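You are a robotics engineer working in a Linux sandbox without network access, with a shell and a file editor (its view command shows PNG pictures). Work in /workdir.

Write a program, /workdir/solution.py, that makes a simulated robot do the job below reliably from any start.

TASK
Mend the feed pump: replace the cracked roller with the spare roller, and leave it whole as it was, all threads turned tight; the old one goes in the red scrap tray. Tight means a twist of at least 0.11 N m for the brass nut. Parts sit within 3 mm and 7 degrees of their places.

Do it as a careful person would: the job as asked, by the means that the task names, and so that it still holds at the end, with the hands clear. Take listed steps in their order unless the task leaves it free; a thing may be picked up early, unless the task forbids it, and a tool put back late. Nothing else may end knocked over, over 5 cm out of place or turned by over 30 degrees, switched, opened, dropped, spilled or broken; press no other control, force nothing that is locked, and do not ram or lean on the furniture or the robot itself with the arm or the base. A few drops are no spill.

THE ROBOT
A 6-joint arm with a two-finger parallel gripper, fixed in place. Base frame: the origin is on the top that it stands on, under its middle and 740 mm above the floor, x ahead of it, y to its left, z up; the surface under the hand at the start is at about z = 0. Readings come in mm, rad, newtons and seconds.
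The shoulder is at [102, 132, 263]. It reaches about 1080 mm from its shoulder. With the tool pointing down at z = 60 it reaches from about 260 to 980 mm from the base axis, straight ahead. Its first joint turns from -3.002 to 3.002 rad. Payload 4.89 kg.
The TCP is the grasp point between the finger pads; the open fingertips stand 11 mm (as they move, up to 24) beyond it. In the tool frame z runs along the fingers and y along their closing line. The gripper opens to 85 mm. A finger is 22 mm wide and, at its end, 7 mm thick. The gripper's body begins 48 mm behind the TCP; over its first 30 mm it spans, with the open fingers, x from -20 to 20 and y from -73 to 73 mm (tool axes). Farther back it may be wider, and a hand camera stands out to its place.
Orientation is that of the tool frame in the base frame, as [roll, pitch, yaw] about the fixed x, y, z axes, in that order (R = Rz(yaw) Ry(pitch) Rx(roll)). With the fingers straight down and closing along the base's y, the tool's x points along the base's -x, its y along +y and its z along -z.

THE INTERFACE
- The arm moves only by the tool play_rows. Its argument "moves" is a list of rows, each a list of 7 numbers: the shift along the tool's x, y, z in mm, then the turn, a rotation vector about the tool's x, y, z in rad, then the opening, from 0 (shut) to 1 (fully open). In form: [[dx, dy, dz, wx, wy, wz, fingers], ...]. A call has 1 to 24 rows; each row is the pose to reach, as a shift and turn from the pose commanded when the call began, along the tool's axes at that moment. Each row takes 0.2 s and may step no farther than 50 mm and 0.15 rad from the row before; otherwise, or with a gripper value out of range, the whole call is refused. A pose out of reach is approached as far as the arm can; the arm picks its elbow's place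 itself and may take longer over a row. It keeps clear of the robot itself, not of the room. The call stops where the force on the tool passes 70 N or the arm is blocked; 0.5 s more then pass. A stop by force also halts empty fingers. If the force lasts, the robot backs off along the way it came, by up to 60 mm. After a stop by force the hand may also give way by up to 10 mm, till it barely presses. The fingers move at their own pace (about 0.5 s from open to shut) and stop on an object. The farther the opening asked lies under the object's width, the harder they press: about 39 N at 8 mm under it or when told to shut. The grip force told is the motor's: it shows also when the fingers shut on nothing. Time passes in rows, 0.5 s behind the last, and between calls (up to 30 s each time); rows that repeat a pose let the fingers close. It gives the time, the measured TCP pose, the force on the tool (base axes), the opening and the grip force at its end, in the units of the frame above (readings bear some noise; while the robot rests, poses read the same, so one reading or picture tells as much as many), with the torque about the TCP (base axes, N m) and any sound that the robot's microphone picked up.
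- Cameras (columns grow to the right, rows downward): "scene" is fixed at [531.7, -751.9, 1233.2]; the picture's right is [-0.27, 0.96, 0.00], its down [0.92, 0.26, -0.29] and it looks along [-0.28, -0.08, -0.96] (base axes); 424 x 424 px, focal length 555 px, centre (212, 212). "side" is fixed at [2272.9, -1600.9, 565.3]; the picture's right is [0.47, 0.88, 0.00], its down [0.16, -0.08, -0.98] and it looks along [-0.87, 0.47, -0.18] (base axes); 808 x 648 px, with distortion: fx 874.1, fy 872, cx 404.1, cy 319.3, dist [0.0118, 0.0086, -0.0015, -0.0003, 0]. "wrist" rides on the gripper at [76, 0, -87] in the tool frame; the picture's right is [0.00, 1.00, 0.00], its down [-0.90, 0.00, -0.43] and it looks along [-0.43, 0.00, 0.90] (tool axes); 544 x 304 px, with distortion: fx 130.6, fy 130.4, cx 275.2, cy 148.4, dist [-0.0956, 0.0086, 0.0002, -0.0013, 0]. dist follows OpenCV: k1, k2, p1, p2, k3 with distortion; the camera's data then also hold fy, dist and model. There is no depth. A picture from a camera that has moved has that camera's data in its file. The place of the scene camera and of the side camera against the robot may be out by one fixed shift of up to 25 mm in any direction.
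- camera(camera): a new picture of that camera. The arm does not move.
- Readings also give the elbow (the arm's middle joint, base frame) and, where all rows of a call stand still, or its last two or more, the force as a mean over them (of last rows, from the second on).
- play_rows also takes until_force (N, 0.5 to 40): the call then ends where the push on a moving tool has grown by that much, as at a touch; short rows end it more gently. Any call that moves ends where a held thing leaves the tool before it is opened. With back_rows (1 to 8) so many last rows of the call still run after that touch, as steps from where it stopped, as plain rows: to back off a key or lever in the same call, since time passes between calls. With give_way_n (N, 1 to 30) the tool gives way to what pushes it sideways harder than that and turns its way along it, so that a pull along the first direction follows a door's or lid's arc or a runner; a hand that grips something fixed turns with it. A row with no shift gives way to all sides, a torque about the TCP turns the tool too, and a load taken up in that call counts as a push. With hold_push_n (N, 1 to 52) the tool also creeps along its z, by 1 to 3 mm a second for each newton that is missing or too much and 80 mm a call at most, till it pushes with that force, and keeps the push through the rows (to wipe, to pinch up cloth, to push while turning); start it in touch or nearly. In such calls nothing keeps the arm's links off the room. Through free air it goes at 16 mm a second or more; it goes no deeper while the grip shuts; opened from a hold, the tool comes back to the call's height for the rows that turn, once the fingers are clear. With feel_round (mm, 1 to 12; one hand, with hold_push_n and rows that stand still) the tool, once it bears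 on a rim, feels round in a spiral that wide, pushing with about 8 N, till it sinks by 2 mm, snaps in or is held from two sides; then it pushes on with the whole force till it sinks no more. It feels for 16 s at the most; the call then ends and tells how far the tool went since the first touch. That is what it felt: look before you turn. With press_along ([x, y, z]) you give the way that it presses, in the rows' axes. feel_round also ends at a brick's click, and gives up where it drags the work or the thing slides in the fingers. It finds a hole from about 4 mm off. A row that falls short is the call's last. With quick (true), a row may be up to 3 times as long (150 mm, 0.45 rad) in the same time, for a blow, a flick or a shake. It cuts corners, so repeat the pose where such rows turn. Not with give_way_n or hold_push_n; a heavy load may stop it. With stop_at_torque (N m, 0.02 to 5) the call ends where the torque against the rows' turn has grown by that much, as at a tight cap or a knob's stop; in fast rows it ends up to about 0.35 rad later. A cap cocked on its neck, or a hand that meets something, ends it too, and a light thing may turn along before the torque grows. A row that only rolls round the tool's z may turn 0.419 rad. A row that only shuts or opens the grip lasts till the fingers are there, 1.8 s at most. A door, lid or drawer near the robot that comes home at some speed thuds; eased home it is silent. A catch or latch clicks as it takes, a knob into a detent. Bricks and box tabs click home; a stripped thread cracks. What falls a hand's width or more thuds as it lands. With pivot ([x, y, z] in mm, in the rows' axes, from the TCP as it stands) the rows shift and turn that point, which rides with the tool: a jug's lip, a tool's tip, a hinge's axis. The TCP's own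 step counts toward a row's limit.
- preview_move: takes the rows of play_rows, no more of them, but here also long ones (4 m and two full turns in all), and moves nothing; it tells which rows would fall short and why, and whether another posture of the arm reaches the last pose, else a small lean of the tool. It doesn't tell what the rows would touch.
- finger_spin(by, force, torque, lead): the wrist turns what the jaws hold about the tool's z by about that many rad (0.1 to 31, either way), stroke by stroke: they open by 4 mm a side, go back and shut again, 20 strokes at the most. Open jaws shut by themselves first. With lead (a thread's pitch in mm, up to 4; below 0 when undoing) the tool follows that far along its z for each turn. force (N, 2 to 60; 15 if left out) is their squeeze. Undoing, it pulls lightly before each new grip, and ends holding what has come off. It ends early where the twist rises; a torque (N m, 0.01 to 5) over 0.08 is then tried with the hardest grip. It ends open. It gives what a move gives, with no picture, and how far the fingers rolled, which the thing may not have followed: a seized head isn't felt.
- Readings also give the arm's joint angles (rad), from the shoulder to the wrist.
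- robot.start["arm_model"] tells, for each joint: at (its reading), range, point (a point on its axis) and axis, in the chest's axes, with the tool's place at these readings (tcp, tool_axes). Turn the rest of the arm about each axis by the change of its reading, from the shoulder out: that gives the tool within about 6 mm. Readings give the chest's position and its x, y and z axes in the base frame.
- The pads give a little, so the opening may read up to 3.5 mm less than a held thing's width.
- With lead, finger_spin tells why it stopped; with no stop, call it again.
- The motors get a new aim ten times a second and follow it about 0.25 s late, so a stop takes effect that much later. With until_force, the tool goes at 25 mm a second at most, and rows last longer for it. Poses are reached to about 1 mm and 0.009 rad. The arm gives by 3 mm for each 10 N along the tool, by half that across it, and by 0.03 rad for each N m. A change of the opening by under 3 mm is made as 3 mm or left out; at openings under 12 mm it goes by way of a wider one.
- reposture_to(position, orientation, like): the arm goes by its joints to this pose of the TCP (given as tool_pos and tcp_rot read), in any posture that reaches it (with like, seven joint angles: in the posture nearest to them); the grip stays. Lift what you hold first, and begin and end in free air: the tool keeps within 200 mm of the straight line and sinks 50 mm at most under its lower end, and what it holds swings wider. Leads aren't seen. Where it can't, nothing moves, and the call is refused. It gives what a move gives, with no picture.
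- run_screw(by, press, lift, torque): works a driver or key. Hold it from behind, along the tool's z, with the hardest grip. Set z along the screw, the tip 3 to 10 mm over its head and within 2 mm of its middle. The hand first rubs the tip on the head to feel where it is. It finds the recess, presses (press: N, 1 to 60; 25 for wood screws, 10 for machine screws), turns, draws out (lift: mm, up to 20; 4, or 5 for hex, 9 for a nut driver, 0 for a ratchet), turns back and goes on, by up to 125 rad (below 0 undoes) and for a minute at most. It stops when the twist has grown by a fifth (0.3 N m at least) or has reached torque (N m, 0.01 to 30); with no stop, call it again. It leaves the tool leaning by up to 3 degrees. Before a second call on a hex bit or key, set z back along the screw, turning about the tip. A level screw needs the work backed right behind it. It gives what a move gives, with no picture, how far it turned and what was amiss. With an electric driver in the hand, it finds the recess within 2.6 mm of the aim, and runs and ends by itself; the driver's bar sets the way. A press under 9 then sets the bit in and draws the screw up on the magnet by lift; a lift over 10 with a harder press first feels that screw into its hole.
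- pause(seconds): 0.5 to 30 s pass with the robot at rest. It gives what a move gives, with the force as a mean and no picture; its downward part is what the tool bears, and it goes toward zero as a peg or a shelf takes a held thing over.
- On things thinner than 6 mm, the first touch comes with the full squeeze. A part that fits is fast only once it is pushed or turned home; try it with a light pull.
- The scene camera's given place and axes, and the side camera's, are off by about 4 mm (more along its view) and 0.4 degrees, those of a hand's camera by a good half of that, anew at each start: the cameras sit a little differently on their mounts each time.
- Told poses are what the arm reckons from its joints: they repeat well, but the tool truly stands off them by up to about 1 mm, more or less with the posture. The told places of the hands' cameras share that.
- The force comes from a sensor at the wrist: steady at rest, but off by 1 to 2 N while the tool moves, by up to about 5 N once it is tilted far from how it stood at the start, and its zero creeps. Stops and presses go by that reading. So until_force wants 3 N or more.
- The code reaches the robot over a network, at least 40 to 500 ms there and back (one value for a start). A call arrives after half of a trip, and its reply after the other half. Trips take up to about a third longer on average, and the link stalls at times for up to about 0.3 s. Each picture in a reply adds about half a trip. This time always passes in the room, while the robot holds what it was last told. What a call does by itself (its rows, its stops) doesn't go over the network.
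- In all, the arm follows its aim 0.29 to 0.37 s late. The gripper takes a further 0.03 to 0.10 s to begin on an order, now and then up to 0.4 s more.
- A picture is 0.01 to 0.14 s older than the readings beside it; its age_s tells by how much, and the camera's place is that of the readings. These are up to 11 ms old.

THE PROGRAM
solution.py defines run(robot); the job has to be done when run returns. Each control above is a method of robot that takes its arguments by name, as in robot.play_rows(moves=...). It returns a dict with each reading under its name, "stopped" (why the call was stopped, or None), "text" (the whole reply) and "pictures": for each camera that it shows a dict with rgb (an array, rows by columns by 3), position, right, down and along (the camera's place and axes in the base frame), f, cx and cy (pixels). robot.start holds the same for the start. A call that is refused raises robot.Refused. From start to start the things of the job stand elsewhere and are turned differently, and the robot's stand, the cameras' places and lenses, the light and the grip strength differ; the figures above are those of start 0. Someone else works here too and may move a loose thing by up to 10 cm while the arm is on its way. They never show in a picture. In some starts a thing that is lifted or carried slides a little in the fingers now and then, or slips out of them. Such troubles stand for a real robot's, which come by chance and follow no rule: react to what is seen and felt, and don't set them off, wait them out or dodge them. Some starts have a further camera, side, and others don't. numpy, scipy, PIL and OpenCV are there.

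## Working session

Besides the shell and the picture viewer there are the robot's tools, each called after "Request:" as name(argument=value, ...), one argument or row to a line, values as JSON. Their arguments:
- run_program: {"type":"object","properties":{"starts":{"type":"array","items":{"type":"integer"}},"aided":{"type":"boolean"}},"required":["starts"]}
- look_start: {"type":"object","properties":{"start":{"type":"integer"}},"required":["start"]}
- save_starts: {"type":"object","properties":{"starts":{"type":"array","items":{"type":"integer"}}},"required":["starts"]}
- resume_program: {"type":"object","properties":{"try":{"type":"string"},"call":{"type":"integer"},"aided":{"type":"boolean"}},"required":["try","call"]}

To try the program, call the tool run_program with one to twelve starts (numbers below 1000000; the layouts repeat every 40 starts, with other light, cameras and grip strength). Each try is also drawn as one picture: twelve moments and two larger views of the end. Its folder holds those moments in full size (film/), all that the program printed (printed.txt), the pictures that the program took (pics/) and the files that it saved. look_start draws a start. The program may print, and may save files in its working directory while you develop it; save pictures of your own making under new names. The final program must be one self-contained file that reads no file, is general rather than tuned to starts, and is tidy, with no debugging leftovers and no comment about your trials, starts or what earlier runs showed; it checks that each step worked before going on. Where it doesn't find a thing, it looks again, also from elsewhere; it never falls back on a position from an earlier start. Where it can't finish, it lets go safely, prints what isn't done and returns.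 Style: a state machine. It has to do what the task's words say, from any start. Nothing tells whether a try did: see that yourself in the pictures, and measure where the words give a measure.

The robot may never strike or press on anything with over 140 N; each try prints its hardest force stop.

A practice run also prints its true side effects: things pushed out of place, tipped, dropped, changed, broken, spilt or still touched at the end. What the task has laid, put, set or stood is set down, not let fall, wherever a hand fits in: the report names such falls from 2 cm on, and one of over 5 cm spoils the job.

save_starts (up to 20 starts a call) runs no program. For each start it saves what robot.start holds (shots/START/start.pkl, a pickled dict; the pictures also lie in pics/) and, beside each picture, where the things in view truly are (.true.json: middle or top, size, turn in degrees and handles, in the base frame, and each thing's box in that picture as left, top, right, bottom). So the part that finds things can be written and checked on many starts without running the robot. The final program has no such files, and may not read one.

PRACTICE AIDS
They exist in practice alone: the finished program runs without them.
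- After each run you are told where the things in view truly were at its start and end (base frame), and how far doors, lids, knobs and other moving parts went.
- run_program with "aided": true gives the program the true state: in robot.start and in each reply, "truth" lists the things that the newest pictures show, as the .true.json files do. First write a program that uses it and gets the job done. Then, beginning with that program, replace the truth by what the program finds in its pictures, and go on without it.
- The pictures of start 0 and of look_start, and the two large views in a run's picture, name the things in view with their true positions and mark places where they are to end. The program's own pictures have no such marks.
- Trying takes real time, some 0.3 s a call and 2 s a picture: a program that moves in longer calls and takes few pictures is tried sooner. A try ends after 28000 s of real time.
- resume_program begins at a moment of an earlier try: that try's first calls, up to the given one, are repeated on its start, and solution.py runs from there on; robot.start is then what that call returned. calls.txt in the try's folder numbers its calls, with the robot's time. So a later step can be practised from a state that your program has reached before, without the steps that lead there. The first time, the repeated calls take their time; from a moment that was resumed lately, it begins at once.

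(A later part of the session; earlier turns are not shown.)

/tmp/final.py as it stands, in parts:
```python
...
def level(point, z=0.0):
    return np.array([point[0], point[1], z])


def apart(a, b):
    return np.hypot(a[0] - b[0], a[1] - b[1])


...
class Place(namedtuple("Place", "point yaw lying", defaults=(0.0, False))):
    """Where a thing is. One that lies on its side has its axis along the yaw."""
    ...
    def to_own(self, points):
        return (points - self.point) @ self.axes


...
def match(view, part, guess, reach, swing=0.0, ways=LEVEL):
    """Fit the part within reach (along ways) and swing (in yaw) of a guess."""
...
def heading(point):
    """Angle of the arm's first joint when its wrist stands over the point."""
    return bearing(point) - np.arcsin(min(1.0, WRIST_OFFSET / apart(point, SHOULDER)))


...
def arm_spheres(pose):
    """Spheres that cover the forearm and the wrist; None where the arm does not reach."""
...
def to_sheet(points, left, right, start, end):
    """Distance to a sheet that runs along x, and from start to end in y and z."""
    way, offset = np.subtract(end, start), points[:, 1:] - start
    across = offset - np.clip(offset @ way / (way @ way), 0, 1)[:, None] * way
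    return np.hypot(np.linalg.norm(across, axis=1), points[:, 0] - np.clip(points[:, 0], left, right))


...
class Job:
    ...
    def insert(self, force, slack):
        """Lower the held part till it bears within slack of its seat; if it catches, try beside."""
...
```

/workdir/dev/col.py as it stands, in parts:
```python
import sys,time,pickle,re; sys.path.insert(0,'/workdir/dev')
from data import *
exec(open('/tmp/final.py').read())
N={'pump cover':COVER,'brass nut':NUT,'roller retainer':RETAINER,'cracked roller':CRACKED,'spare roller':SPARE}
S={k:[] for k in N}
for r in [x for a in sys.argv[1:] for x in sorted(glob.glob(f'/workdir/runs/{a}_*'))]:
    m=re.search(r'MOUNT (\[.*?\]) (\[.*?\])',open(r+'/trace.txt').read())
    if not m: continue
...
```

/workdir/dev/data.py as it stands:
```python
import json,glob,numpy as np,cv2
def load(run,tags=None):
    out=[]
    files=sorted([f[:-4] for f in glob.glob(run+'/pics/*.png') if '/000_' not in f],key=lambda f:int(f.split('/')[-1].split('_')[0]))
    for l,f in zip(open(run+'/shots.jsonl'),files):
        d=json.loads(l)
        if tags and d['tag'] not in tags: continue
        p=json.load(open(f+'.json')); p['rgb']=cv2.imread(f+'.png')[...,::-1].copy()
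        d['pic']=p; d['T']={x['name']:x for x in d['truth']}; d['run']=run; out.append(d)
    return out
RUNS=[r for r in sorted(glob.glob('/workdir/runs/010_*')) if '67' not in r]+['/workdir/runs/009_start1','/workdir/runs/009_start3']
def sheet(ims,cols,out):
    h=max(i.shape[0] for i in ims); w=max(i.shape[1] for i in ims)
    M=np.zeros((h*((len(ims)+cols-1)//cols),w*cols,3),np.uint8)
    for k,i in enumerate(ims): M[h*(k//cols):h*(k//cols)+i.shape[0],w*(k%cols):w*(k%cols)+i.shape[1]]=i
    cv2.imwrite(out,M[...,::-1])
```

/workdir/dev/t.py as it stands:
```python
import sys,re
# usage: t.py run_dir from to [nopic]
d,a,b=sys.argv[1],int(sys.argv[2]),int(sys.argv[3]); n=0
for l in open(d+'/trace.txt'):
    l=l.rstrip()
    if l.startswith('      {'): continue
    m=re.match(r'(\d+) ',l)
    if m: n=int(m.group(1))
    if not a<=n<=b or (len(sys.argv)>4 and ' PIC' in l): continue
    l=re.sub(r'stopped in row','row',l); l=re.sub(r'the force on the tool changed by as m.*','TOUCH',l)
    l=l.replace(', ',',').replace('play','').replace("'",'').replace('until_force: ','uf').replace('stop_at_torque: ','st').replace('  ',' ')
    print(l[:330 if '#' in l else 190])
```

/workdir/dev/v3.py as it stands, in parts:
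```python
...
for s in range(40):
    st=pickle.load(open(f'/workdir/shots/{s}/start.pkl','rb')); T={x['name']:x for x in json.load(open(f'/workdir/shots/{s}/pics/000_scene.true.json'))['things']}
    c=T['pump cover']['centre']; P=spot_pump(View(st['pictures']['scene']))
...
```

```bash
cd /workdir; python3 - <<'E'
import json,glob,numpy as np
for r in sorted(glob.glob('runs/012_*')):
    last={}; out=[]
    for l in open(r+'/shots.jsonl'):
        d=json.loads(l)
        for x in d['truth']:
            if 'leaflet' in x['name'] or x['name']=='scrap tray':
                c=x['centre']
                if x['name'] in last and last[x['name']][0]!=c: out.append((x['name'][:5],last[x['name']][1],d['n'],d['tag'],(np.array(c)-last[x['name']][0]).tolist()))
                if x['name'] not in last and '19' in r: print(x)
                last[x['name']]=(c,d['n'])
    print(r[-2:],out)
E
python3 dev/t.py runs/012_start19 145 175 x | grep -v "# M" | cut -c1-110
```

```text
14 []
17 [('ferme', 160, 196, 'insert', [0.0, 1.0, 0.0])]
{'name': 'fermenter leaflet', 'centre': [280.0, -564.0, 133.0], 'size': [420.0, 193.0, 265.0], 'yaw': 180.0, 'tilt': 0, 'foot_top_z': [0.0, 265.0]}
{'name': 'rotor leaflet', 'centre': [646.0, -620.0, 133.0], 'size': [420.0, 193.0, 265.0], 'yaw': 90.0, 'tilt': 0, 'foot_top_z': [0.0, 265.0]}
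{'name': 'scrap tray', 'centre': [385.0, -765.0, 11.0], 'size': [100.0, 85.0, 22.0], 'yaw': 0.0, 'tilt': 0, 'foot_top_z': [0.0, 22.0]}
{'name': 'pump leaflet', 'centre': [-180.0, -626.0, 133.0], 'size': [420.0, 193.0, 265.0], 'yaw': 0.0, 'tilt': 0, 'foot_top_z': [0.0, 265.0]}
19 [('ferme', 179, 194, 'insert', [0.0, 2.0, 0.0])]
28 [('ferme', 151, 158, 'set_down', [-4.0, 4.0, 0.0])]
30 []
33 []
35 []
t8 []
145 1 t268 p[115.6,-782.8,162.3] F[-0.37,-0.19,0.04] Tz-0.02 w18.0 J-0.098 cra[0.8,-0.6,20.3]y0t0
146 11 t271 p[384.4,-840.0,149.4] F[-1.0,0.3,0.4] Tz0.0 w18.0 J0.222 cra[-0.0,-0.4,20.4]y0t0
  # > set_down
148 5 t274 p[386.4,-770.7,68.5] F[-0.6,-0.4,1.2] Tz-0.01 w18.0 J0.234 cra[-0.1,-0.4,19.6]y0t5
149 2 t275 p[386.5,-770.9,45.5] F[-0.2,0.1,1.4] Tz0.0 w18.0 J0.236 cra[-0.1,-0.4,19.6]y0t6
150 14 {uf4} t278 p[386.1,-771.4,34.6] F[0.0,-0.2,1.6] Tz-0.03 w18.0 J0.236 cra[0.4,-0.0,19.7]y0t6 row 10: TOU
151 2 t280 p[386.1,-771.4,34.6] F[-0.24,-0.1,1.18] Tz-0.04 w28.8 J0.236 cra[2.3,-0.0,20.9]y0t0
152 3 t281 p[386.1,-771.0,67.1] F[-0.1,-0.1,0.6] Tz-0.03 w28.8 J0.236
153 2 t282 p[385.6,-845.2,58.4] F[0.0,0.7,0.6] Tz-0.02 w28.8 J0.222
  # STATE fit_roller
155 7 t285 p[115.2,-835.7,122.2] F[-0.1,0.1,0.3] Tz0.02 w28.8 J-0.093
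157 4 t288 p[249.1,-856.4,70.0] F[-0.4,-0.2,0.6] Tz0.0 w28.8 J0.068
158 1 t290 p[249.9,-856.0,55.6] F[-0.6,0.2,0.9] Tz-0.02 w28.8 J0.068
  # > take spare roller
160 2 t292 p[249.8,-856.0,55.6] F[-0.54,0.18,0.84] Tz-0.02 w28.8 J0.068
161 2 t293 p[248.8,-777.9,63.8] F[-0.2,0.1,1.1] Tz-0.02 w28.8 J0.07
163 6 t296 p[249.0,-778.2,49.9] F[-0.6,0.3,1.3] Tz-0.03 w28.8 J0.07
164 6 t298 p[249.3,-778.6,49.9] F[-0.4,0.1,1.2] Tz-0.03 w28.8 J0.07
165 6 {uf6} t300 p[249.2,-779.0,31.2] F[-0.5,0.4,1.6] Tz-0.03 w28.8 J0.07 spa[-5.2,-1.2,20.6]y-24t0
166 2 t302 p[249.3,-779.1,31.5] F[-0.35,0.49,1.8] Tz-0.04 w17.5 J0.07 spa[-5.1,-0.3,20.9]y-23t0
167 4 t303 p[249.4,-778.6,71.8] F[-0.4,0.3,0.6] Tz-0.03 w17.5 J0.07 spa[-5.7,-0.4,21.1]y-23t0
  # > set_down
168 2 t305 p[276.4,-797.0,66.3] F[-0.5,0.3,0.5] Tz-0.01 w17.5 J0.099 spa[-5.2,-0.4,20.7]y-23t0
169 2 t306 p[276.6,-797.3,44.0] F[-0.5,0.0,1.5] Tz-0.01 w17.5 J0.099 spa[-5.0,-0.6,21.4]y-23t0
170 14 {uf4} t309 p[276.5,-797.4,31.9] F[-0.4,0.0,1.5] Tz-0.02 w17.5 J0.099 spa[-5.9,-0.5,21.2]y-23t0 row 11: 
171 2 t311 p[276.5,-797.4,31.8] F[-0.54,0.04,1.32] Tz-0.03 w28.5 J0.099 spa[-5.9,-0.5,21.1]y-23t0
172 3 t312 p[276.4,-797.1,63.8] F[-0.4,0.7,0.7] Tz-0.04 w28.5 J0.099
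173 2 t313 p[275.8,-874.3,55.0] F[0.0,0.4,0.6] Tz0.0 w28.5 J0.098
175 1 t315 p[275.9,-874.2,55.1] F[-0.3,0.4,0.7] Tz0.0 w28.5 J0.098
```

```bash
cd /workdir; cat > /tmp/v7.py <<'E'
import sys,time,pickle,re; sys.path.insert(0,'/workdir/dev')
from data import *
exec(open('/tmp/final.py').read())
np.set_printoptions(suppress=True)
for r in RUNS+sorted(glob.glob('/workdir/runs/012*')):
    s=int(r.split('start')[1])%40
    T={x['name']:x for x in json.load(open(f'/workdir/shots/{s}/pics/000_scene.true.json'))['things']}
    c=level(T['pump cover']['centre']); yaw=np.radians(T['pump cover']['yaw']); F=Place(c,yaw); out=[]
    last=None; push=[]
    for l in open(r+'/shots.jsonl'):
        d=json.loads(l)
        for x in d['truth']:
            if x['name']=='fermenter leaflet':
                if last and last[0]!=x['centre']: push.append((last[1],d['n'],round(apart(last[0],x['centre']),1)))
                last=(x['centre'],d['n'])
    for l in open(r+'/trace.txt'):
        m=re.match(r'(\d+) play.* p(\[[^]]*\]).* J(-?[\d.]+)',l)
        if not m: continue
        p=np.array(eval(m.group(2))); q=F.to_own(p); tilt=0
        if '012' in r and q[0]>240 and q[1]>-30: tilt=0.2 if s==28 else 0.1
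        elif '012' in r and 90<q[0]<200 and p[2]<75 and not (s in(17,19) and 180<int(m.group(1))<194): continue
        pose=np.array([*p,heading(p)+np.pi-float(m.group(3)),tilt]); a=arm_spheres(pose)
        if a is None: continue
        S=F.to_own(a[:,:3]); g=to_sheet(S,-45,378,(140,264),(140,265))-a[:,3]
        out.append((int(g.min()),int(m.group(1)),q.astype(int).tolist(),'fore',int(g[:16].min()),'w1',int(g[16:22].min()),'w2',int(g[22:27].min()),S[[15,21]].astype(int).tolist()))
    out.sort(); print(r[-11:].replace('_start',':')[-6:],push,*out[0])
E
python3 /tmp/v7.py | sed 's/np.float64//g; s/, /,/g'
```

```text
010:40 [] 1 148 [255,-14,34] fore 7 w1 13 w2 1 [[102,38,276],[241,86,276]]
010:42 [] 5 146 [254,-15,34] fore 18 w1 16 w2 5 [[98,25,276],[233,84,276]]
010:44 [] 3 145 [255,-14,34] fore 24 w1 14 w2 3 [[100,32,276],[237,85,276]]
010:46 [(145,149,(1.4))] 0 146 [254,-15,34] fore 18 w1 13 w2 0 [[106,49,276],[248,86,276]]
010:49 [] 2 146 [255,-15,34] fore 7 w1 14 w2 2 [[102,37,276],[241,85,276]]
010:50 [(146,150,(1.0))] -1 147 [255,-16,33] fore 15 w1 14 w2 -1 [[111,58,275],[256,85,275]]
010:52 [] 2 145 [255,-15,34] fore 19 w1 14 w2 2 [[103,40,276],[243,85,276]]
010:56 [] 3 146 [255,-15,34] fore 24 w1 14 w2 3 [[100,32,276],[237,85,276]]
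010:65 [(142,146,(3.0))] 0 144 [255,-15,33] fore 9 w1 13 w2 0 [[105,46,275],[247,86,275]]
010:69 [(142,146,(1.4))] -1 143 [254,-14,34] fore 18 w1 12 w2 -1 [[106,50,276],[249,87,276]]
010:71 [] 0 145 [254,-16,34] fore 16 w1 14 w2 0 [[110,57,276],[255,85,276]]
/009:1 [] 1 155 [253,-15,34] fore 19 w1 14 w2 1 [[102,40,276],[242,85,276]]
/009:3 [] 4 146 [255,-15,34] fore 24 w1 15 w2 4 [[100,31,276],[237,84,276]]
012:14 [] 16 151 [268,-14,34] fore 16 w1 38 w2 26 [[118,21,284],[259,62,284]]
012:17 [(160,196,(1.0))] 21 149 [269,-12,34] fore 21 w1 37 w2 23 [[123,30,285],[266,64,285]]
012:19 [(179,194,(2.0))] 12 181 [162,-39,31] fore 12 w1 37 w2 19 [[25,46,273],[171,62,273]]
012:28 [(151,158,(5.7))] -1 261 [-163,50,36] fore 117 w1 7 w2 -1 [[-188,210,278],[-81,109,278]]
012:30 [] 17 151 [270,-13,35] fore 17 w1 38 w2 26 [[120,21,286],[260,63,286]]
012:33 [] 17 153 [269,-12,35] fore 17 w1 37 w2 25 [[120,22,285],[261,64,285]]
012:35 [] 12 170 [-122,35,30] fore 158 w1 12 w2 32 [[-244,141,272],[-97,134,272]]
/012:8 [] 13 153 [269,-14,34] fore 13 w1 40 w2 31 [[112,0,284],[246,60,284]]
```

```bash
cd /workdir; ls; ls dev; cat dev/build.sh; cat dev/p1.py
```

```text
__pycache__
dev
pics
runs
shots
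solution.py
start0
build.sh
cam.py
col.py
data.py
e1.py
e2.py
e3.py
e4.py
e5.py
e6.py
ev.py
hooks.py
lib.py
logged.py
m.py
mont.py
motion.py
p1.py
p2.py
p3.py
pv.py
r.py
t.py
v1.py
v2.py
v3.py
vision.py
cd /workdir
cat dev/p1.py dev/p2.py dev/p3.py > /tmp/final.py
if [ "$1" = final ]; then cp /tmp/final.py solution.py; else cat /tmp/final.py dev/logged.py dev/hooks.py $2 > solution.py; fi
python3 -m py_compile solution.py; python3 -m pyflakes /tmp/final.py 2>/dev/null; wc -l /tmp/final.py
"""Mend the feed pump: swap its cracked roller for the spare one.

The job is a state machine (Job). Parts are found in the wrist camera's pictures by fitting
their outlines, every way of the arm is checked against a model of the bench, and every contact
is made under a force limit. Lengths are in mm, angles in rad, forces in N, in the base frame.
"""
import itertools
from collections import namedtuple
from enum import Enum

import cv2
import numpy as np
from scipy.optimize import least_squares
from scipy.spatial.transform import Rotation

UP = np.array([0.0, 0.0, 1.0])
QUARTER = np.pi / 2


class Trouble(Exception):
    """A step did not work out."""


def wrap(angle, period=2 * np.pi):
    return (angle + period / 2) % period - period / 2


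def ramp(value, low, high):
    return np.clip((value - low) / (high - low), 0, 1)


def about_z(angle):
    c, s = np.cos(angle), np.sin(angle)
    return np.array([[c, -s, 0], [s, c, 0], [0, 0, 1]])


def about_y(angle):
    c, s = np.cos(angle), np.sin(angle)
    return np.array([[c, 0, s], [0, 1, 0], [-s, 0, c]])


def level(point, z=0.0):
    return np.array([point[0], point[1], z])


def apart(a, b):
    return np.hypot(a[0] - b[0], a[1] - b[1])


def circle(count):
    angle = np.linspace(0, 2 * np.pi, count, endpoint=False)
    return np.column_stack([np.cos(angle), np.sin(angle), 0 * angle])


class Place(namedtuple("Place", "point yaw lying", defaults=(0.0, False))):
    """Where a thing is. One that lies on its side has its axis along the yaw."""

    @property
    def axes(self):
        return about_z(self.yaw) @ about_y(QUARTER * self.lying)

    def to_base(self, points):
        return self.point + np.asarray(points, float) @ self.axes.T

    def to_own(self, points):
        return (points - self.point) @ self.axes


# ---------------------------------------------------------------------------- the pump's parts

Drum = namedtuple("Drum", "x y low high radius hole")

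# A part is located by the middle of its first drum, by which it is gripped. rest and seat are
# that point's height on the mat and in the pump; the fingertips go down to tips above it.
# The shape repeats after a turn by symmetry (0: it is round) and has the radius spread.
Part = namedtuple("Part", "name colour drums symmetry rest seat tips spread opening")

THIRD = 2 * np.pi / 3
PINS = np.array([about_z(k * THIRD) @ [0, -23, 0] for k in range(3)])
ROLLER = Drum(0, 0, -10, 10, 9, 4.2)
RINGS = tuple(Drum(x, y, -8, -1, 7.5, 3.5) for x, y, _ in PINS)

COVER = Part("cover", "black", (Drum(0, 0, -7.5, 7.5, 12, 0),), 0, 78.5, 133.5, -4, 52, 42)
NUT = Part("brass nut", "brass", (Drum(0, 0, -6.5, 6.5, 11, 3.2),), 0, 6.5, 110.5, -4.3, 11, 32)
RETAINER = Part("retainer", "orange", (Drum(0, 0, -8, 8, 11, 3.5), *RINGS), THIRD, 8, 95, 1.5, 31, 32)
CRACKED = Part("cracked roller", "brown", (ROLLER,), 0, 10, 77, -4, 9, 29)
SPARE = Part("spare roller", "white", (ROLLER,), 0, 10, 77, -4, 9, 29)

BODY_HALF, BODY_TOP = np.array([65.0, 60.0]), 54.0
HEAD_RADIUS, STUD_TOP, PITCH = 48.0, 114.0, 1.0
TRAY_RADIUS, TRAY_TOP, TRAY_FLOOR = 46.0, 22.0, 4.0


def rollers_on(pins):
    """The sound rollers on these pins of the rotor, as one shape to look for."""
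    drums = tuple(ROLLER._replace(x=PINS[k, 0], y=PINS[k, 1]) for k in pins)
    return SPARE._replace(name="rotor", symmetry=2 * np.pi, drums=drums)


def outline(part, place, eye):
    """Edge points, their tangents and surface points that the eye sees, from the part's middle."""
    eye, radial = place.to_own(eye), circle(28)
    along = np.cross(UP, radial)
    edges, tangents, surface = [], [], []
    for drum in part.drums:
        centre = np.array([drum.x, drum.y, 0.0])
        rim = centre + drum.radius * radial
        facing = ((eye - rim) * radial).sum(1) > 0
        for z, cap_seen in ((drum.high, eye[2] > drum.high), (drum.low, eye[2] < drum.low)):
            edges.append(rim[facing | cap_seen] + z * UP)
            tangents.append(along[facing | cap_seen])
            if cap_seen:
                surface.append(centre + (drum.radius + drum.hole) / 2 * radial[::2] + z * UP)
            if cap_seen and drum.hole:
                edges.append(centre + drum.hole * radial[::2] + z * UP)
                tangents.append(along[::2])
        flanks = facing != np.roll(facing, 1)
        for z in np.linspace(drum.low, drum.high, 7)[1:-1]:
            edges.append(rim[flanks] + z * UP)
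            tangents.append(np.tile(UP, (flanks.sum(), 1)))
            if place.lying:
                surface.append(rim[np.roll(facing, 3) & np.roll(facing, -3)][::2] + z * UP)
    edges, tangents, surface = np.vstack(edges), np.vstack(tangents), np.vstack(surface)
    seen, back = in_sight(part, edges, eye), place.axes.T
    return edges[seen] @ back, tangents[seen] @ back, surface[in_sight(part, surface, eye)] @ back


def in_sight(part, points, eye):
    """Which points no other drum of the part hides."""
    sight = (eye - points) / np.linalg.norm(eye - points, axis=1)[:, None]
    trail = points + np.arange(0, 30, 2.0)[:, None, None] * sight
    hidden = np.zeros(len(points), bool)
    for drum in part.drums:
        away = np.hypot(trail[..., 0] - drum.x, trail[..., 1] - drum.y) - drum.radius
        hidden |= (away[0] > 0.5) & ((away < -0.5) & (trail[..., 2] < drum.high)).any(0)
    return ~hidden


# ---------------------------------------------------------------------------- pictures

MAT_TINT = np.array([-0.20, 0.14])  # log(red / green) and log(blue / green) of the mat
NO_CORRECTION = np.zeros(6)


class Camera:
    """Where a picture was taken from; mount (a shift and a turn) corrects the told place."""

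    def __init__(self, picture, mount):
        told = np.column_stack([picture["right"], picture["down"], picture["along"]])
        self.axes = told @ Rotation.from_rotvec(mount[3:]).as_matrix()
        self.eye = picture["position"] + told @ mount[:3]
        self.focal = np.array([picture["f"], picture.get("fy", picture["f"])])
        self.centre = np.array([picture["cx"], picture["cy"]])
        self.distortion = picture.get("dist", np.zeros(5))

    def project(self, points):
        x, y, z = np.moveaxis((points - self.eye) @ self.axes, -1, 0)
        z = np.maximum(z, 0.2 * np.hypot(x, y) + 1e-6)
        x, y = x / z, y / z
        k1, k2, p1, p2, k3 = self.distortion
        r2 = x * x + y * y
        gain = 1 + r2 * (k1 + r2 * (k2 + r2 * k3))
        bent = [x * gain + 2 * p1 * x * y + p2 * (r2 + 2 * x * x),
                y * gain + p1 * (r2 + 2 * y * y) + 2 * p2 * x * y]
        return np.stack(bent, -1) * self.focal + self.centre

    def normals(self, points, tangents):
        step = self.project(points + 0.1 * tangents) - self.project(points)
        return step[:, ::-1] * [1, -1] / (np.linalg.norm(step, axis=1)[:, None] + 1e-9)


def lookup(image, pixels):
    rows = pixels.reshape(-1, pixels.shape[-2], 2).astype(np.float32)
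    return cv2.remap(image, rows, None, cv2.INTER_LINEAR).reshape(pixels.shape[:-1] + image.shape[2:])


class View(Camera):
    """A picture with its edges, and its colours balanced against the mat."""

    ZOOM = 2

    def __init__(self, picture, mount=NO_CORRECTION):
        super().__init__(picture, mount)
        self.picture = picture
        rgb = cv2.GaussianBlur(picture["rgb"].astype(np.float32), (0, 0), 0.6)
        logs = np.log(rgb + 6)
        tint, light = logs[..., ::2] - logs[..., 1:2], logs.mean(2)
        mat_tint, mat_light = MAT_TINT, np.percentile(light, 80)
        for spread in (0.16, 0.08, 0.06):
            mat = (np.linalg.norm(tint - mat_tint, axis=2) < spread) & (light > np.median(light))
            if mat.sum() > 200:
                mat_tint, mat_light = np.median(tint[mat], axis=0), np.median(light[mat])
        self.tint, self.light = tint - mat_tint + MAT_TINT, light - mat_light
        fine = cv2.resize(rgb, None, fx=self.ZOOM, fy=self.ZOOM, interpolation=cv2.INTER_CUBIC)
        du, dv = (cv2.Scharr(fine, -1, *order) * self.ZOOM / 32 for order in ((1, 0), (0, 1)))
        self.slopes = np.dstack([(du * du - dv * dv).mean(2), 2 * (du * dv).mean(2)])

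    def likeness(self, colour):
        """For each pixel, from 0 to 1, how well it has this colour."""
        red, blue = self.tint[..., 0], self.tint[..., 1]
        strength, hue = np.hypot(red, blue), np.degrees(np.arctan2(blue, red))

        def hued(middle, width, least):
            return ramp(abs(wrap(hue - middle, 360)), width, width / 2) * ramp(strength, least / 2, least)

        return {
            "mat": lambda: hued(140, 36, 0.16),
            "teal": lambda: hued(183, 30, 0.14) * ramp(self.light, 0.0, -0.15),
            "red": lambda: hued(0, 26, 0.6),
            "brass": lambda: hued(-75, 22, 0.45),
            "orange": lambda: hued(-45, 24, 0.36),
            "brown": lambda: hued(-45, 34, 0.24),
            "white": lambda: ramp(strength, 0.22, 0.1) * ramp(self.light, -0.6, 0.3),
            "black": lambda: ramp(strength, 0.22, 0.1) * ramp(self.light, -0.35, -0.7),
        }[colour]().astype(np.float32)

    def colour_at(self, colour, points):
        return lookup(self.likeness(colour), self.project(points))

    def edge(self, pixels, normals):
        """Strength of the edges that run across the normals."""
        slopes = lookup(self.slopes, (pixels + 0.5) * self.ZOOM - 0.5)
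        u, v = normals[:, 0], normals[:, 1]
        return np.sqrt(np.maximum(slopes[..., 0] * (u * u - v * v) + slopes[..., 1] * 2 * u * v, 0))


# ---------------------------------------------------------------------------- finding things

LEVEL, PLUMB = np.eye(3)[:2], np.eye(3)[2:]


class Sighting(namedtuple("Sighting", "place edge colour")):
    """A fitted place, and how far the picture bears out the outline and the colour there."""

    score = property(lambda self: self.edge * self.colour)
    sure = property(lambda self: self.edge > 0.17 and self.colour > 0.4)


def match(view, part, guess, reach, swing=0.0, ways=LEVEL):
    """Fit the part within reach (along ways) and swing (in yaw) of a guess."""
    likeness = view.likeness(part.colour)
    steps = np.arange(-reach, reach + 0.5)
    points = guess.point + np.array(list(itertools.product(steps, repeat=len(ways))))[:, None] @ ways
    trials = []
    for yaw in guess.yaw + np.linspace(-swing, swing, 2 * int(np.ceil(swing / 0.1)) + 1):
        edges, tangents, surface = outline(part, guess._replace(yaw=yaw), view.eye)
        strength = view.edge(view.project(points + edges), view.normals(guess.point + edges, tangents))
        score = (strength / (strength + 6)).mean(1)
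        score += 0.5 * lookup(likeness, view.project(points + surface)).mean(1)
        trials.append((score.max(), guess._replace(point=points[score.argmax(), 0], yaw=yaw)))
    place, edge = refine(view, part, max(trials, key=lambda trial: trial[0])[1], ways, swing > 0)
    surface = place.point + outline(part, place, view.eye)[2]
    return Sighting(place, edge, lookup(likeness, view.project(surface)).mean())


def refine(view, part, place, ways, turning):
    """Draw the part's outline onto the nearest edges; also tells how much of it they bear out."""
    span, lever = np.linspace(-1.5, 1.5, 31), 20.0
    for _ in range(4):
        edges, tangents, _ = outline(part, place, view.eye)
        points = place.point + edges
        pixels, normals = view.project(points), view.normals(points, tangents)
        profile = view.edge(pixels + span[:, None, None] * normals, normals)
        miss, strength = span[profile.argmax(0)], profile.max(0)
        weight = strength / (strength + 8) * (abs(miss) < span[-1]) / (1 + (miss / 0.6) ** 2)
        motions = [*ways, np.cross(UP, edges) / lever * turning]
        effect = np.array([((view.project(points + m) - pixels) * normals).sum(1) for m in motions])
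        step = np.linalg.solve(effect * weight @ effect.T + 0.05 * np.eye(len(effect)), effect * weight @ miss)
        place = place._replace(point=place.point + step[:-1] @ ways, yaw=place.yaw + step[-1] / lever)
    return place, weight.mean()


def match_loose(view, part, point, floor, reach):
    """Fit a part that rests on a floor, turned in any way, upright or on its side."""
    seen = [match(view, part, Place(level(point, floor + part.rest)), reach, part.symmetry / 2)]
    if part.spread == part.drums[0].radius:
        lying = match(view, part, Place(level(point, floor + part.spread), 0.0, True), reach, QUARTER)
        seen.append(lying._replace(edge=0.9 * lying.edge))
    return max(seen, key=lambda sighting: sighting.score)


def grid(frame, half, z, step):
    """Points of a level plane round a place, as the rows and columns of a map."""
    x, y = np.meshgrid(*(np.arange(-size, size + step / 2, step) for size in half))
    return Place(level(frame.point, z), frame.yaw).to_base(np.dstack([x, y, 0 * x]))


def mean_within(image, radius):
    size = 2 * int(round(radius)) + 1
    disc = cv2.getStructuringElement(cv2.MORPH_ELLIPSE, (size, size)).astype(np.float32)
    return cv2.filter2D(image, -1, disc / disc.sum())


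def peaks(score, points, distance, least):
    """The points of a map where its score is highest far and near, best first."""
    top = (score >= cv2.dilate(score, np.ones((distance, distance)))) & (score > least)
    return points[top][np.argsort(-score[top])]


def blobs(view, colour, points, radius, ring):
    """For each point of a map, how well a disc stands out in the colour from a ring (radii in cells)."""
    disc, size = mean_within(view.colour_at(colour, points), radius), int(ring)
    rim = cv2.circle(np.zeros((2 * size + 1, 2 * size + 1), np.uint8), (size, size), size, 1)
    return disc - (cv2.dilate(disc, rim) + cv2.filter2D(disc, -1, rim / rim.sum())) / 2


def spot_pump(view):
    """Rough places of a teal body with mat round it, anywhere in the arm's reach; best first."""
    points = grid(Place(np.zeros(3)), (1000, 1000), BODY_TOP, 5)
    score = blobs(view, "teal", points, 16, 34) * mean_within(view.colour_at("mat", points), 34)
    return peaks(score, points, 41, 0.02)


def fit_pump(view, guess):
    """The place of the pump's teal top near a guess, or None."""
    sizes, trials = [tuple(2 * (BODY_HALF + rim).astype(int) + 1) for rim in (0, 8)], []
    for yaw in guess.yaw + np.arange(-0.7, 0.7, 0.015):
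        points = grid(guess._replace(yaw=yaw), BODY_HALF + 30, BODY_TOP, 1)
        teal = view.colour_at("teal", points)
        inside, with_rim = (cv2.boxFilter(teal, -1, size, normalize=False, borderType=cv2.BORDER_CONSTANT)
                            for size in sizes)
        score = (2 * inside - with_rim) / np.prod(sizes[0])
        trials.append((score.max(), Place(level(points.reshape(-1, 3)[score.argmax()]), yaw)))
    score, place = max(trials, key=lambda trial: trial[0])
    return place if score > 0.12 else None


def spot_tray(view, near, reach):
    points = grid(Place(near), (reach, reach), (TRAY_TOP + TRAY_FLOOR) / 2, 2)
    found = peaks(blobs(view, "red", points, 24, 52), points, 41, 0.25)
    if not len(found):
        raise Trouble("the scrap tray is not to be seen")
    return level(found[0])


def solve_mount(sightings, height):
    """The wrist camera's mount from pictures of one point of known height: (picture, pixel, point)."""
    def misses(values):
        mount, point = values[:6], values[6:]
        seen = [(Camera(picture, mount).project(point) - pixel) / 0.25 for picture, pixel, _ in sightings]
        return np.concatenate([*seen, mount[:3] / 3.0, mount[3:] / 0.006, [(point[2] - height) / 0.6]])

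    start = np.append(NO_CORRECTION, np.mean([point for _, _, point in sightings], axis=0))
    result = least_squares(misses, start, loss="soft_l1", x_scale="jac")
    return result.x[:6], 0.25 * np.median(abs(result.fun[:2 * len(sightings)]))
```

```bash
cd /workdir; cat dev/p2.py
```

```text
# ---------------------------------------------------------------------------- the arm

SHOULDER = np.array([60.0, 0.0, 263.0])
UPPER_ARM, FOREARM, WRIST_OFFSET, STRETCH = 425.0, 392.0, 133.7, 806.0
FULL_OPENING, TIP, CAMERA_SIDE, WRIST_ROLL = 85.0, 24.0, 76.0, 2.8


def axes(yaw, tilt):
    """The tool's axes. The yaw points to the camera's side; a tilt swings the fingers that way."""
    return about_z(yaw) @ np.diag([1, -1, -1]) @ about_y(tilt)


def bearing(point):
    return np.arctan2(point[1] - SHOULDER[1], point[0] - SHOULDER[0])


def heading(point):
    """Angle of the arm's first joint when its wrist stands over the point."""
    return bearing(point) - np.arcsin(min(1.0, WRIST_OFFSET / apart(point, SHOULDER)))


def tool_pose(point, yaw, tilt=0.0):
    """A pose (x, y, z, yaw, tilt) whose yaw is counted from the middle of the wrist's range."""
    middle = heading(point) + np.pi
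    return np.array([*point, middle + wrap(yaw - middle), tilt])


def raised(pose, by):
    return pose + [0, 0, by, 0, 0]


def at_height(pose, z):
    return raised(pose, z - pose[2])


def line(start, end, step):
    count = max(np.linalg.norm(end[:3] - start[:3]) / step, np.linalg.norm(end[3:] - start[3:]) / 0.12, 1)
    return list(np.linspace(start, end, int(np.ceil(count)) + 1)[1:])


def hand_spheres(pose, opening):
    """Spheres (x, y, z, radius) that cover the camera, the gripper and its fingers."""
    spheres = [[CAMERA_SIDE, 0, -95, 24], [50, 0, -105, 20], [0, 0, -65, 22]]
    for side in (-1, 1):
        spheres += [[x, side * (opening / 2 + 4), z, 6] for x in (-6, 6) for z in (18, 6, -6)]
        spheres += [[0, side * (opening / 2 + 14), -22, 17], [0, side * (opening / 4 + 36), -42, 19],
                    [0, side * 52, -64, 22]]
    spheres = np.array(spheres, float)
    return np.column_stack([pose[:3] + spheres[:, :3] @ axes(*pose[3:]).T, spheres[:, 3]])


def arm_spheres(pose):
    """Spheres that cover the forearm and the wrist; None where the arm does not reach."""
    camera_side, _, fingers = axes(*pose[3:]).T
    hand = pose[:3] - 242 * fingers
    side = about_z(heading(hand))[:, 1]
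    link = np.cross(side, fingers) / np.linalg.norm(np.cross(side, fingers))
    wrist, shoulder = hand + 100 * link, SHOULDER + (WRIST_OFFSET - 127) * side
    knuckle = wrist - 127 * side
    span = np.linalg.norm(knuckle - shoulder)
    if not 250 < span < STRETCH or link @ camera_side < np.cos(WRIST_ROLL + 0.1):
        return None
    way, along = (knuckle - shoulder) / span, (span ** 2 + UPPER_ARM ** 2 - FOREARM ** 2) / (2 * span)
    elbow = shoulder + along * way + np.sqrt(UPPER_ARM ** 2 - along ** 2) * np.cross(way, side)
    limbs = ((elbow, knuckle, 16), (knuckle - 20 * side, wrist + 20 * side, 6),
             (wrist + 20 * link, hand, 5), (hand, pose[:3] - 85 * fingers, 7))
    centres = np.vstack([np.linspace(*limb) for limb in limbs])
    return np.column_stack([centres, np.full(len(centres), 41.0)])


class Arm:
    """Turns poses in the base frame into the robot's relative rows."""

    def __init__(self, robot):
        self.robot, self.reading = robot, robot.start
        self.opening = min(self.width, FULL_OPENING)
        self.unloaded, self.heard = 0.0, ""
        self.adopt_reading()

    position = property(lambda self: np.array(self.reading["tool_pos"], float))
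    rotation = property(lambda self: Rotation.from_euler("xyz", self.reading["tcp_rot"]).as_matrix())
    width = property(lambda self: self.reading["width"])
    roll = property(lambda self: self.reading["joint angles"][-1])
    push = property(lambda self: self.reading.get("mean force", self.reading["force"])[2] - self.unloaded)

    def adopt_reading(self):
        """Take the measured pose for the commanded one."""
        side, fingers = np.cross(UP, self.rotation[:, 1]), self.rotation[:, 2]
        self.pose = tool_pose(self.position, np.arctan2(side[1], side[0]), np.arctan2(fingers @ side, -fingers[2]))
        self.aim = self.position, self.rotation

    def aim_at(self, pose):
        self.pose, self.aim = pose, (pose[:3], axes(*pose[3:]))

    def send(self, rows, **options):
        """Play rows; tells why the robot stopped early, or None."""
        moves = [[*map(float, row), self.opening / FULL_OPENING] for row in rows]
        self.reading = self.robot.play_rows(moves=moves, **options)
        self.heard += self.reading.get("heard", "")
        return self.reading["stopped"]

    def follow(self, poses, **options):
        for first in range(0, len(poses), 24):
            batch, (origin, tool) = poses[first:first + 24], self.aim
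            rows = [[*(pose[:3] - origin) @ tool, *Rotation.from_matrix(tool.T @ axes(*pose[3:])).as_rotvec()]
                    for pose in batch]
            stopped = self.send(rows, **options)
            if stopped:
                self.adopt_reading()
                return stopped
            self.aim_at(batch[-1])
        return None

    def move(self, goal, step=40.0):
        """Go straight through free air."""
        for _ in range(2):
            stopped = self.follow(line(self.pose, goal, step))
            if stopped:
                raise Trouble(f"the arm stopped on its way ({stopped})")
            if np.linalg.norm(self.position - goal[:3]) < 5:
                return
            self.adopt_reading()
        raise Trouble("the arm fell short of its goal")

    def align(self, goal):
        """Come down onto a pose, always the same way round, until the joints' play is cancelled."""
        across = np.append(about_z(heading(goal)) @ [0, 3.0, 0], [0.02, 0])
        path = [raised(goal + across, 8), raised(goal, 8), raised(goal, 8), raised(goal, 4), goal, goal]
        for _ in range(4):
            stopped = self.follow(line(self.pose, path[0], 30) + path[1:])
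            if stopped:
                raise Trouble(f"the arm stopped on its way ({stopped})")
            lean = Rotation.from_matrix(axes(*goal[3:]).T @ self.rotation).magnitude()
            if apart(self.position, goal) < 0.5 and lean < 0.008:
                break
            self.adopt_reading()
        self.unloaded += self.push

    def lower(self, z, force, step=2.0):
        """Go down to a height; tells whether something was touched before that."""
        goal = at_height(self.pose, z)
        stopped = self.follow(line(self.pose, goal, step), until_force=force)
        if stopped and "force" not in stopped:
            raise Trouble(f"the arm stopped on its way down ({stopped})")
        if stopped:
            self.aim_at(at_height(goal, self.position[2]))
        return bool(stopped)

    def press(self, force):
        """Push down with a force for a while."""
        self.send([[0] * 6] * 15, hold_push_n=force)
        self.adopt_reading()

    def tug(self):
        """Whether what the fingers hold is fast."""
        pose = self.pose
        self.follow([raised(pose, 5)] * 4)
        fast = self.push < -2
        self.follow([pose] * 3)
        return fast

    def grip(self, opening):
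        self.opening = opening
        self.send([[0] * 6] * 2)
        return self.width

    def roll_to(self, roll, pitch=0.0, **options):
        """Roll the wrist (up: clockwise from above), following a thread of this pitch."""
        before, angle = self.roll, roll - self.roll
        stroke = np.array([0, 0, angle * pitch / (2 * np.pi), 0, 0, angle])
        rows = list(np.linspace(0, stroke, int(abs(angle) / 0.4) + 2)[1:])
        stopped = self.send(rows + rows[-1:], **options)
        done = stroke * (np.clip((self.roll - before) / angle, 0, 1) if stopped else 1)
        self.aim_at(self.pose - [0, 0, done[2], done[5], 0])
        return stopped

    def tighten(self, torque):
        """Spin a nut down; tells whether it stood still under the torque."""
        self.reading = self.robot.finger_spin(by=8, force=25, torque=torque, lead=PITCH)
        self.opening = self.width
        self.adopt_reading()
        return "torque" in (self.reading["stopped"] or "") and abs(self.reading["fingers rolled"]) < 0.6


# ---------------------------------------------------------------------------- the bench

class Grasp(namedtuple("Grasp", "part offset turn tilt")):
    """How a part sits in the hand: its middle in the tool's axes, its yaw against the tool's,
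    and the tilt at which it stands upright."""

    def pose(self, point, yaw):
        """The pose, with this yaw of the tool, that puts the part upright at a point."""
        return tool_pose(point - axes(yaw, self.tilt) @ self.offset, yaw, self.tilt)

    def place(self, pose):
        return Place(pose[:3] + axes(*pose[3:]) @ self.offset, pose[3] + self.turn)

    def spheres(self, pose):
        foot = self.place(pose).point - (self.part.rest - 9) * UP
        return np.column_stack([foot + (self.part.spread - 9) * circle(12), np.full(12, 9.0)])


def grasp_of(part, place, yaw, tilt):
    """A grasp of the part at its place, and the pose in which it is made."""
    if place.lying:
        pad, height = [(part.rest - 2) / np.cos(tilt) - 11, 0, TIP], 0.0
    else:
        pad, height = [-6 * np.sign(tilt), 0, TIP], part.tips + 5 * abs(np.sin(tilt))
    offset = pad - height * UP @ axes(yaw, tilt)
    grasp = Grasp(part, offset, place.yaw - yaw, tilt)
    return grasp._replace(tilt=tilt + QUARTER * place.lying), grasp.pose(place.point, yaw)


def to_box(points, low, high):
    return np.linalg.norm(np.maximum(np.maximum(low - points, points - high), 0), axis=1)


def to_drum(points, centre, radius, top):
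    return np.hypot(np.maximum(apart(points.T, centre) - radius, 0), np.maximum(points[:, 2] - top, 0))


def to_sheet(points, left, right, start, end):
    """Distance to a sheet that runs along x, and from start to end in y and z."""
    way, offset = np.subtract(end, start), points[:, 1:] - start
    across = offset - np.clip(offset @ way / (way @ way), 0, 1)[:, None] * way
    return np.hypot(np.linalg.norm(across, axis=1), points[:, 0] - np.clip(points[:, 0], left, right))


class Bench:
    """What stands in the arm's way. The frame has the pump at its origin, the scrap tray
    towards x and the standing cards towards y."""

    ROOMY = 12.0

    def __init__(self, pump):
        self.frame = self.pump = pump
        self.tray, self.card_foot = None, 0.0
        self.fitted, self.loose = {COVER, NUT, RETAINER, CRACKED}, {}

    facing = property(lambda self: self.frame.yaw + QUARTER)

    def measure_card(self, view):
        """The pump's card hides the mat from its foot on."""
        strip = grid(Place(self.frame.to_base([-230, 25, 0]), self.frame.yaw), (100, 45), 0, 1)
        self.card_foot = (np.median(view.colour_at("mat", strip), axis=1) > 0.4).sum() - 20.0

    def floor(self, point):
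        return TRAY_FLOOR if apart(point, self.tray) < TRAY_RADIUS else 0.0

    def distance(self, points, ignore=None):
        """How far the points are from the nearest thing."""
        own, foot = self.frame.to_own(points), self.card_foot
        head_top = COVER.seat + 8 if COVER in self.fitted else STUD_TOP + 3
        gaps = [to_sheet(own, -520, -60, (foot - 4, 0), (foot + 148, 261)),
                to_sheet(own, -520, -60, (foot + 148, 261), (foot + 170, 261)),
                to_sheet(own, -45, 378, (100, 0), (139, 261)),
                to_sheet(own, -45, 378, (139, 261), (296, 0)),
                to_box(own, [435, -70, 0], [700, 300, 265]),
                to_box(self.pump.to_own(points), [*-BODY_HALF - [0, 16], 0], [*BODY_HALF, BODY_TOP]),
                to_drum(points, self.pump.point, COVER.spread if COVER in self.fitted else HEAD_RADIUS, head_top)]
        if self.tray is not None and ignore is not CRACKED:
            gaps.append(to_drum(points, self.tray, TRAY_RADIUS + 18, TRAY_TOP))
        gaps += [to_drum(points, place.point, part.spread, place.point[2] + 10)
                 for part, place in self.loose.items() if part is not ignore]
        return np.min(gaps, axis=0)

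    def gaps(self, poses, opening, grasp=None, ignore=None):
        """For each pose, the least gap between the bench and the robot with what it holds."""
        def gap(pose):
            arm = arm_spheres(pose)
            if arm is None:
                return -100.0
            spheres = np.vstack([arm, hand_spheres(pose, opening)] + ([grasp.spheres(pose)] if grasp else []))
            return (self.distance(spheres[:, :3], ignore) - spheres[:, 3]).min()

        return np.array([gap(pose) for pose in poses])

    def best(self, options, room):
        """The first option that is roomy, else the roomiest one that is free at all."""
        tried = [(0.0, None)]
        for option in options:
            tried.append((room(option), option))
            if tried[-1][0] >= self.ROOMY:
                break
        choice = max(tried, key=lambda trial: trial[0])[1]
        if choice is None:
            raise Trouble("there is no room for the arm")
        return choice

    def route(self, start, goal, opening, grasp):
        """Corners of a free way: up, across (if need be, round the front of the pump) and down."""
        def ends(pose):
            return [pose] + [at_height(pose, z) for z in (70, 120, 185, 240, 300, 340) if z > pose[2] + 10]

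        def front(a, b):
            x, y, _ = self.frame.to_own((a + b)[:3] / 2)
            return np.append(self.frame.to_base([x, min(y, -130), max(a[2], b[2])]), (a + b)[3:] / 2)

        def room(corners):
            """Near its ends a way may be as tight as they are."""
            poses = np.array([pose for a, b in zip(corners, corners[1:]) for pose in line(a, b, 16)])
            near = [gap + 0.3 * np.linalg.norm((poses - end)[:, :3], axis=1) for end, gap in zip((start, goal), tight)]
            allowance = np.clip(self.ROOMY + 1 - np.minimum(*near), 0, 25)
            return (self.gaps(poses, opening, grasp) + allowance).min()

        tight = self.gaps([start, goal], opening, grasp)
        ways = [[start, a, *via, b, goal] for a in ends(start) for b in ends(goal) for via in ([], [front(a, b)])]
        ways.sort(key=lambda way: np.linalg.norm(np.diff(way, axis=0)[:, :3], axis=1).sum())
        way = self.best(ways, room)
        return [b for a, b in zip(way, way[1:]) if b is not a]

    def viewpoint(self, point, height, opening, grasp):
        """A pose from which the wrist camera looks as straight down on a point as may be."""
        poses = [tool_pose(point + about_z(self.facing) @ [-back, 0, height + rise], self.facing)
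                 for back in (CAMERA_SIDE, 40, 0, -40, -80, -140) for rise in (0, 40, 100)]
        return self.best(poses, lambda pose: self.gaps([pose], opening, grasp)[0])

    def plan_grasp(self, part, place):
        """Yaw and tilt of the hand for a loose part: upright and square to the bench if possible."""
        def room(option):
            pose = grasp_of(part, place, *option)[1]
            return self.gaps([pose, raised(pose, 20), raised(pose, 45)], part.opening, ignore=part).min() + 4

        usual = self.facing + (wrap(place.yaw - self.pump.yaw, part.symmetry) if part.symmetry else 0)
        if place.lying:
            return self.best([(usual + wrap(place.yaw - usual, np.pi) + turn, -0.52) for turn in (0, np.pi)], room)
        turns = sorted(np.linspace(-np.pi, np.pi, 24, endpoint=False), key=abs)
        tilts = (0, 0.2, -0.2, 0.35, -0.35, 0.5, -0.5)
        return self.best([(usual + turn, tilt) for tilt in tilts for turn in turns], room)

    def plan_parking(self, grasp):
        """A pose that puts the held part on the mat, near the pump and well away from the rest."""
        part = grasp.part
        others = [(place.point, other.spread + 80 * (COVER in (part, other))) for other, place in self.loose.items()]
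        others += [(self.tray, TRAY_RADIUS + 40 * (part is COVER)), (self.pump.point, 60 + 30 * (part is COVER))]

        def drawback(point):
            crowding = sum(max(0, size + part.spread + 45 - apart(point, other)) for other, size in others)
            return 5 * crowding + apart(point, self.pump.point) + 0.5 * apart(point, SHOULDER)

        def room(option):
            poses = [option, raised(option, 45), raised(option, 130)]
            upright = grasp_of(part, grasp.place(option), self.facing, 0)[1]
            return min(*self.gaps(poses, part.opening, grasp), *self.gaps([upright], part.opening)) - 10

        spots = grid(Place(self.frame.to_base([0, -120, 0]), self.frame.yaw), (320, 80), part.rest, 20)
        spots = sorted(spots.reshape(-1, 3), key=drawback)
        return self.best([grasp.pose(spot, self.facing) for spot in spots], room)

    def plan_scrapping(self, grasp):
        """A pose that puts the held part in the tray; the hand may lean away from the cards."""
        spot = self.tray + about_z(self.frame.yaw) @ [0, -5, TRAY_FLOOR + grasp.part.rest]
        poses = [grasp._replace(tilt=tilt).pose(spot, self.facing) for tilt in (0, 0.1, 0.2, 0.3)]
        return self.best(poses, lambda pose: self.gaps([pose], grasp.part.opening, ignore=CRACKED)[0] - 6)

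    def likely_spots(self, view, part, hand):
        """Where on the mat or in the tray the picture shows the part's colour; best first."""
        def free(point):
            x, y, _ = self.frame.to_own(point)
            sight = np.linspace(point, view.eye, 40)[:-4]
            past_hand = np.linalg.norm(sight[:, None] - hand[2:, :3], axis=2) > hand[2:, 3]
            known = any(apart(point, place.point) < other.spread + 6 for other, place in self.loose.items())
            return (-290 < y < (self.card_foot + 15 if x < -60 else 95) and not known and past_hand.all()
                    and self.distance(sight, CRACKED).min() > 0)

        drum = part.drums[0]
        points = grid(Place(self.frame.to_base([0, -115, 0]), self.frame.yaw), (440, 215), part.rest + drum.high / 2, 2)
        ground = mean_within(view.colour_at("mat", points) + view.colour_at("red", points), 14)
        score = blobs(view, part.colour, points, drum.radius / 2, (part.spread + drum.radius) / 2 + 3)
        return filter(free, peaks(score * ground, points, 15, 0.05))
```

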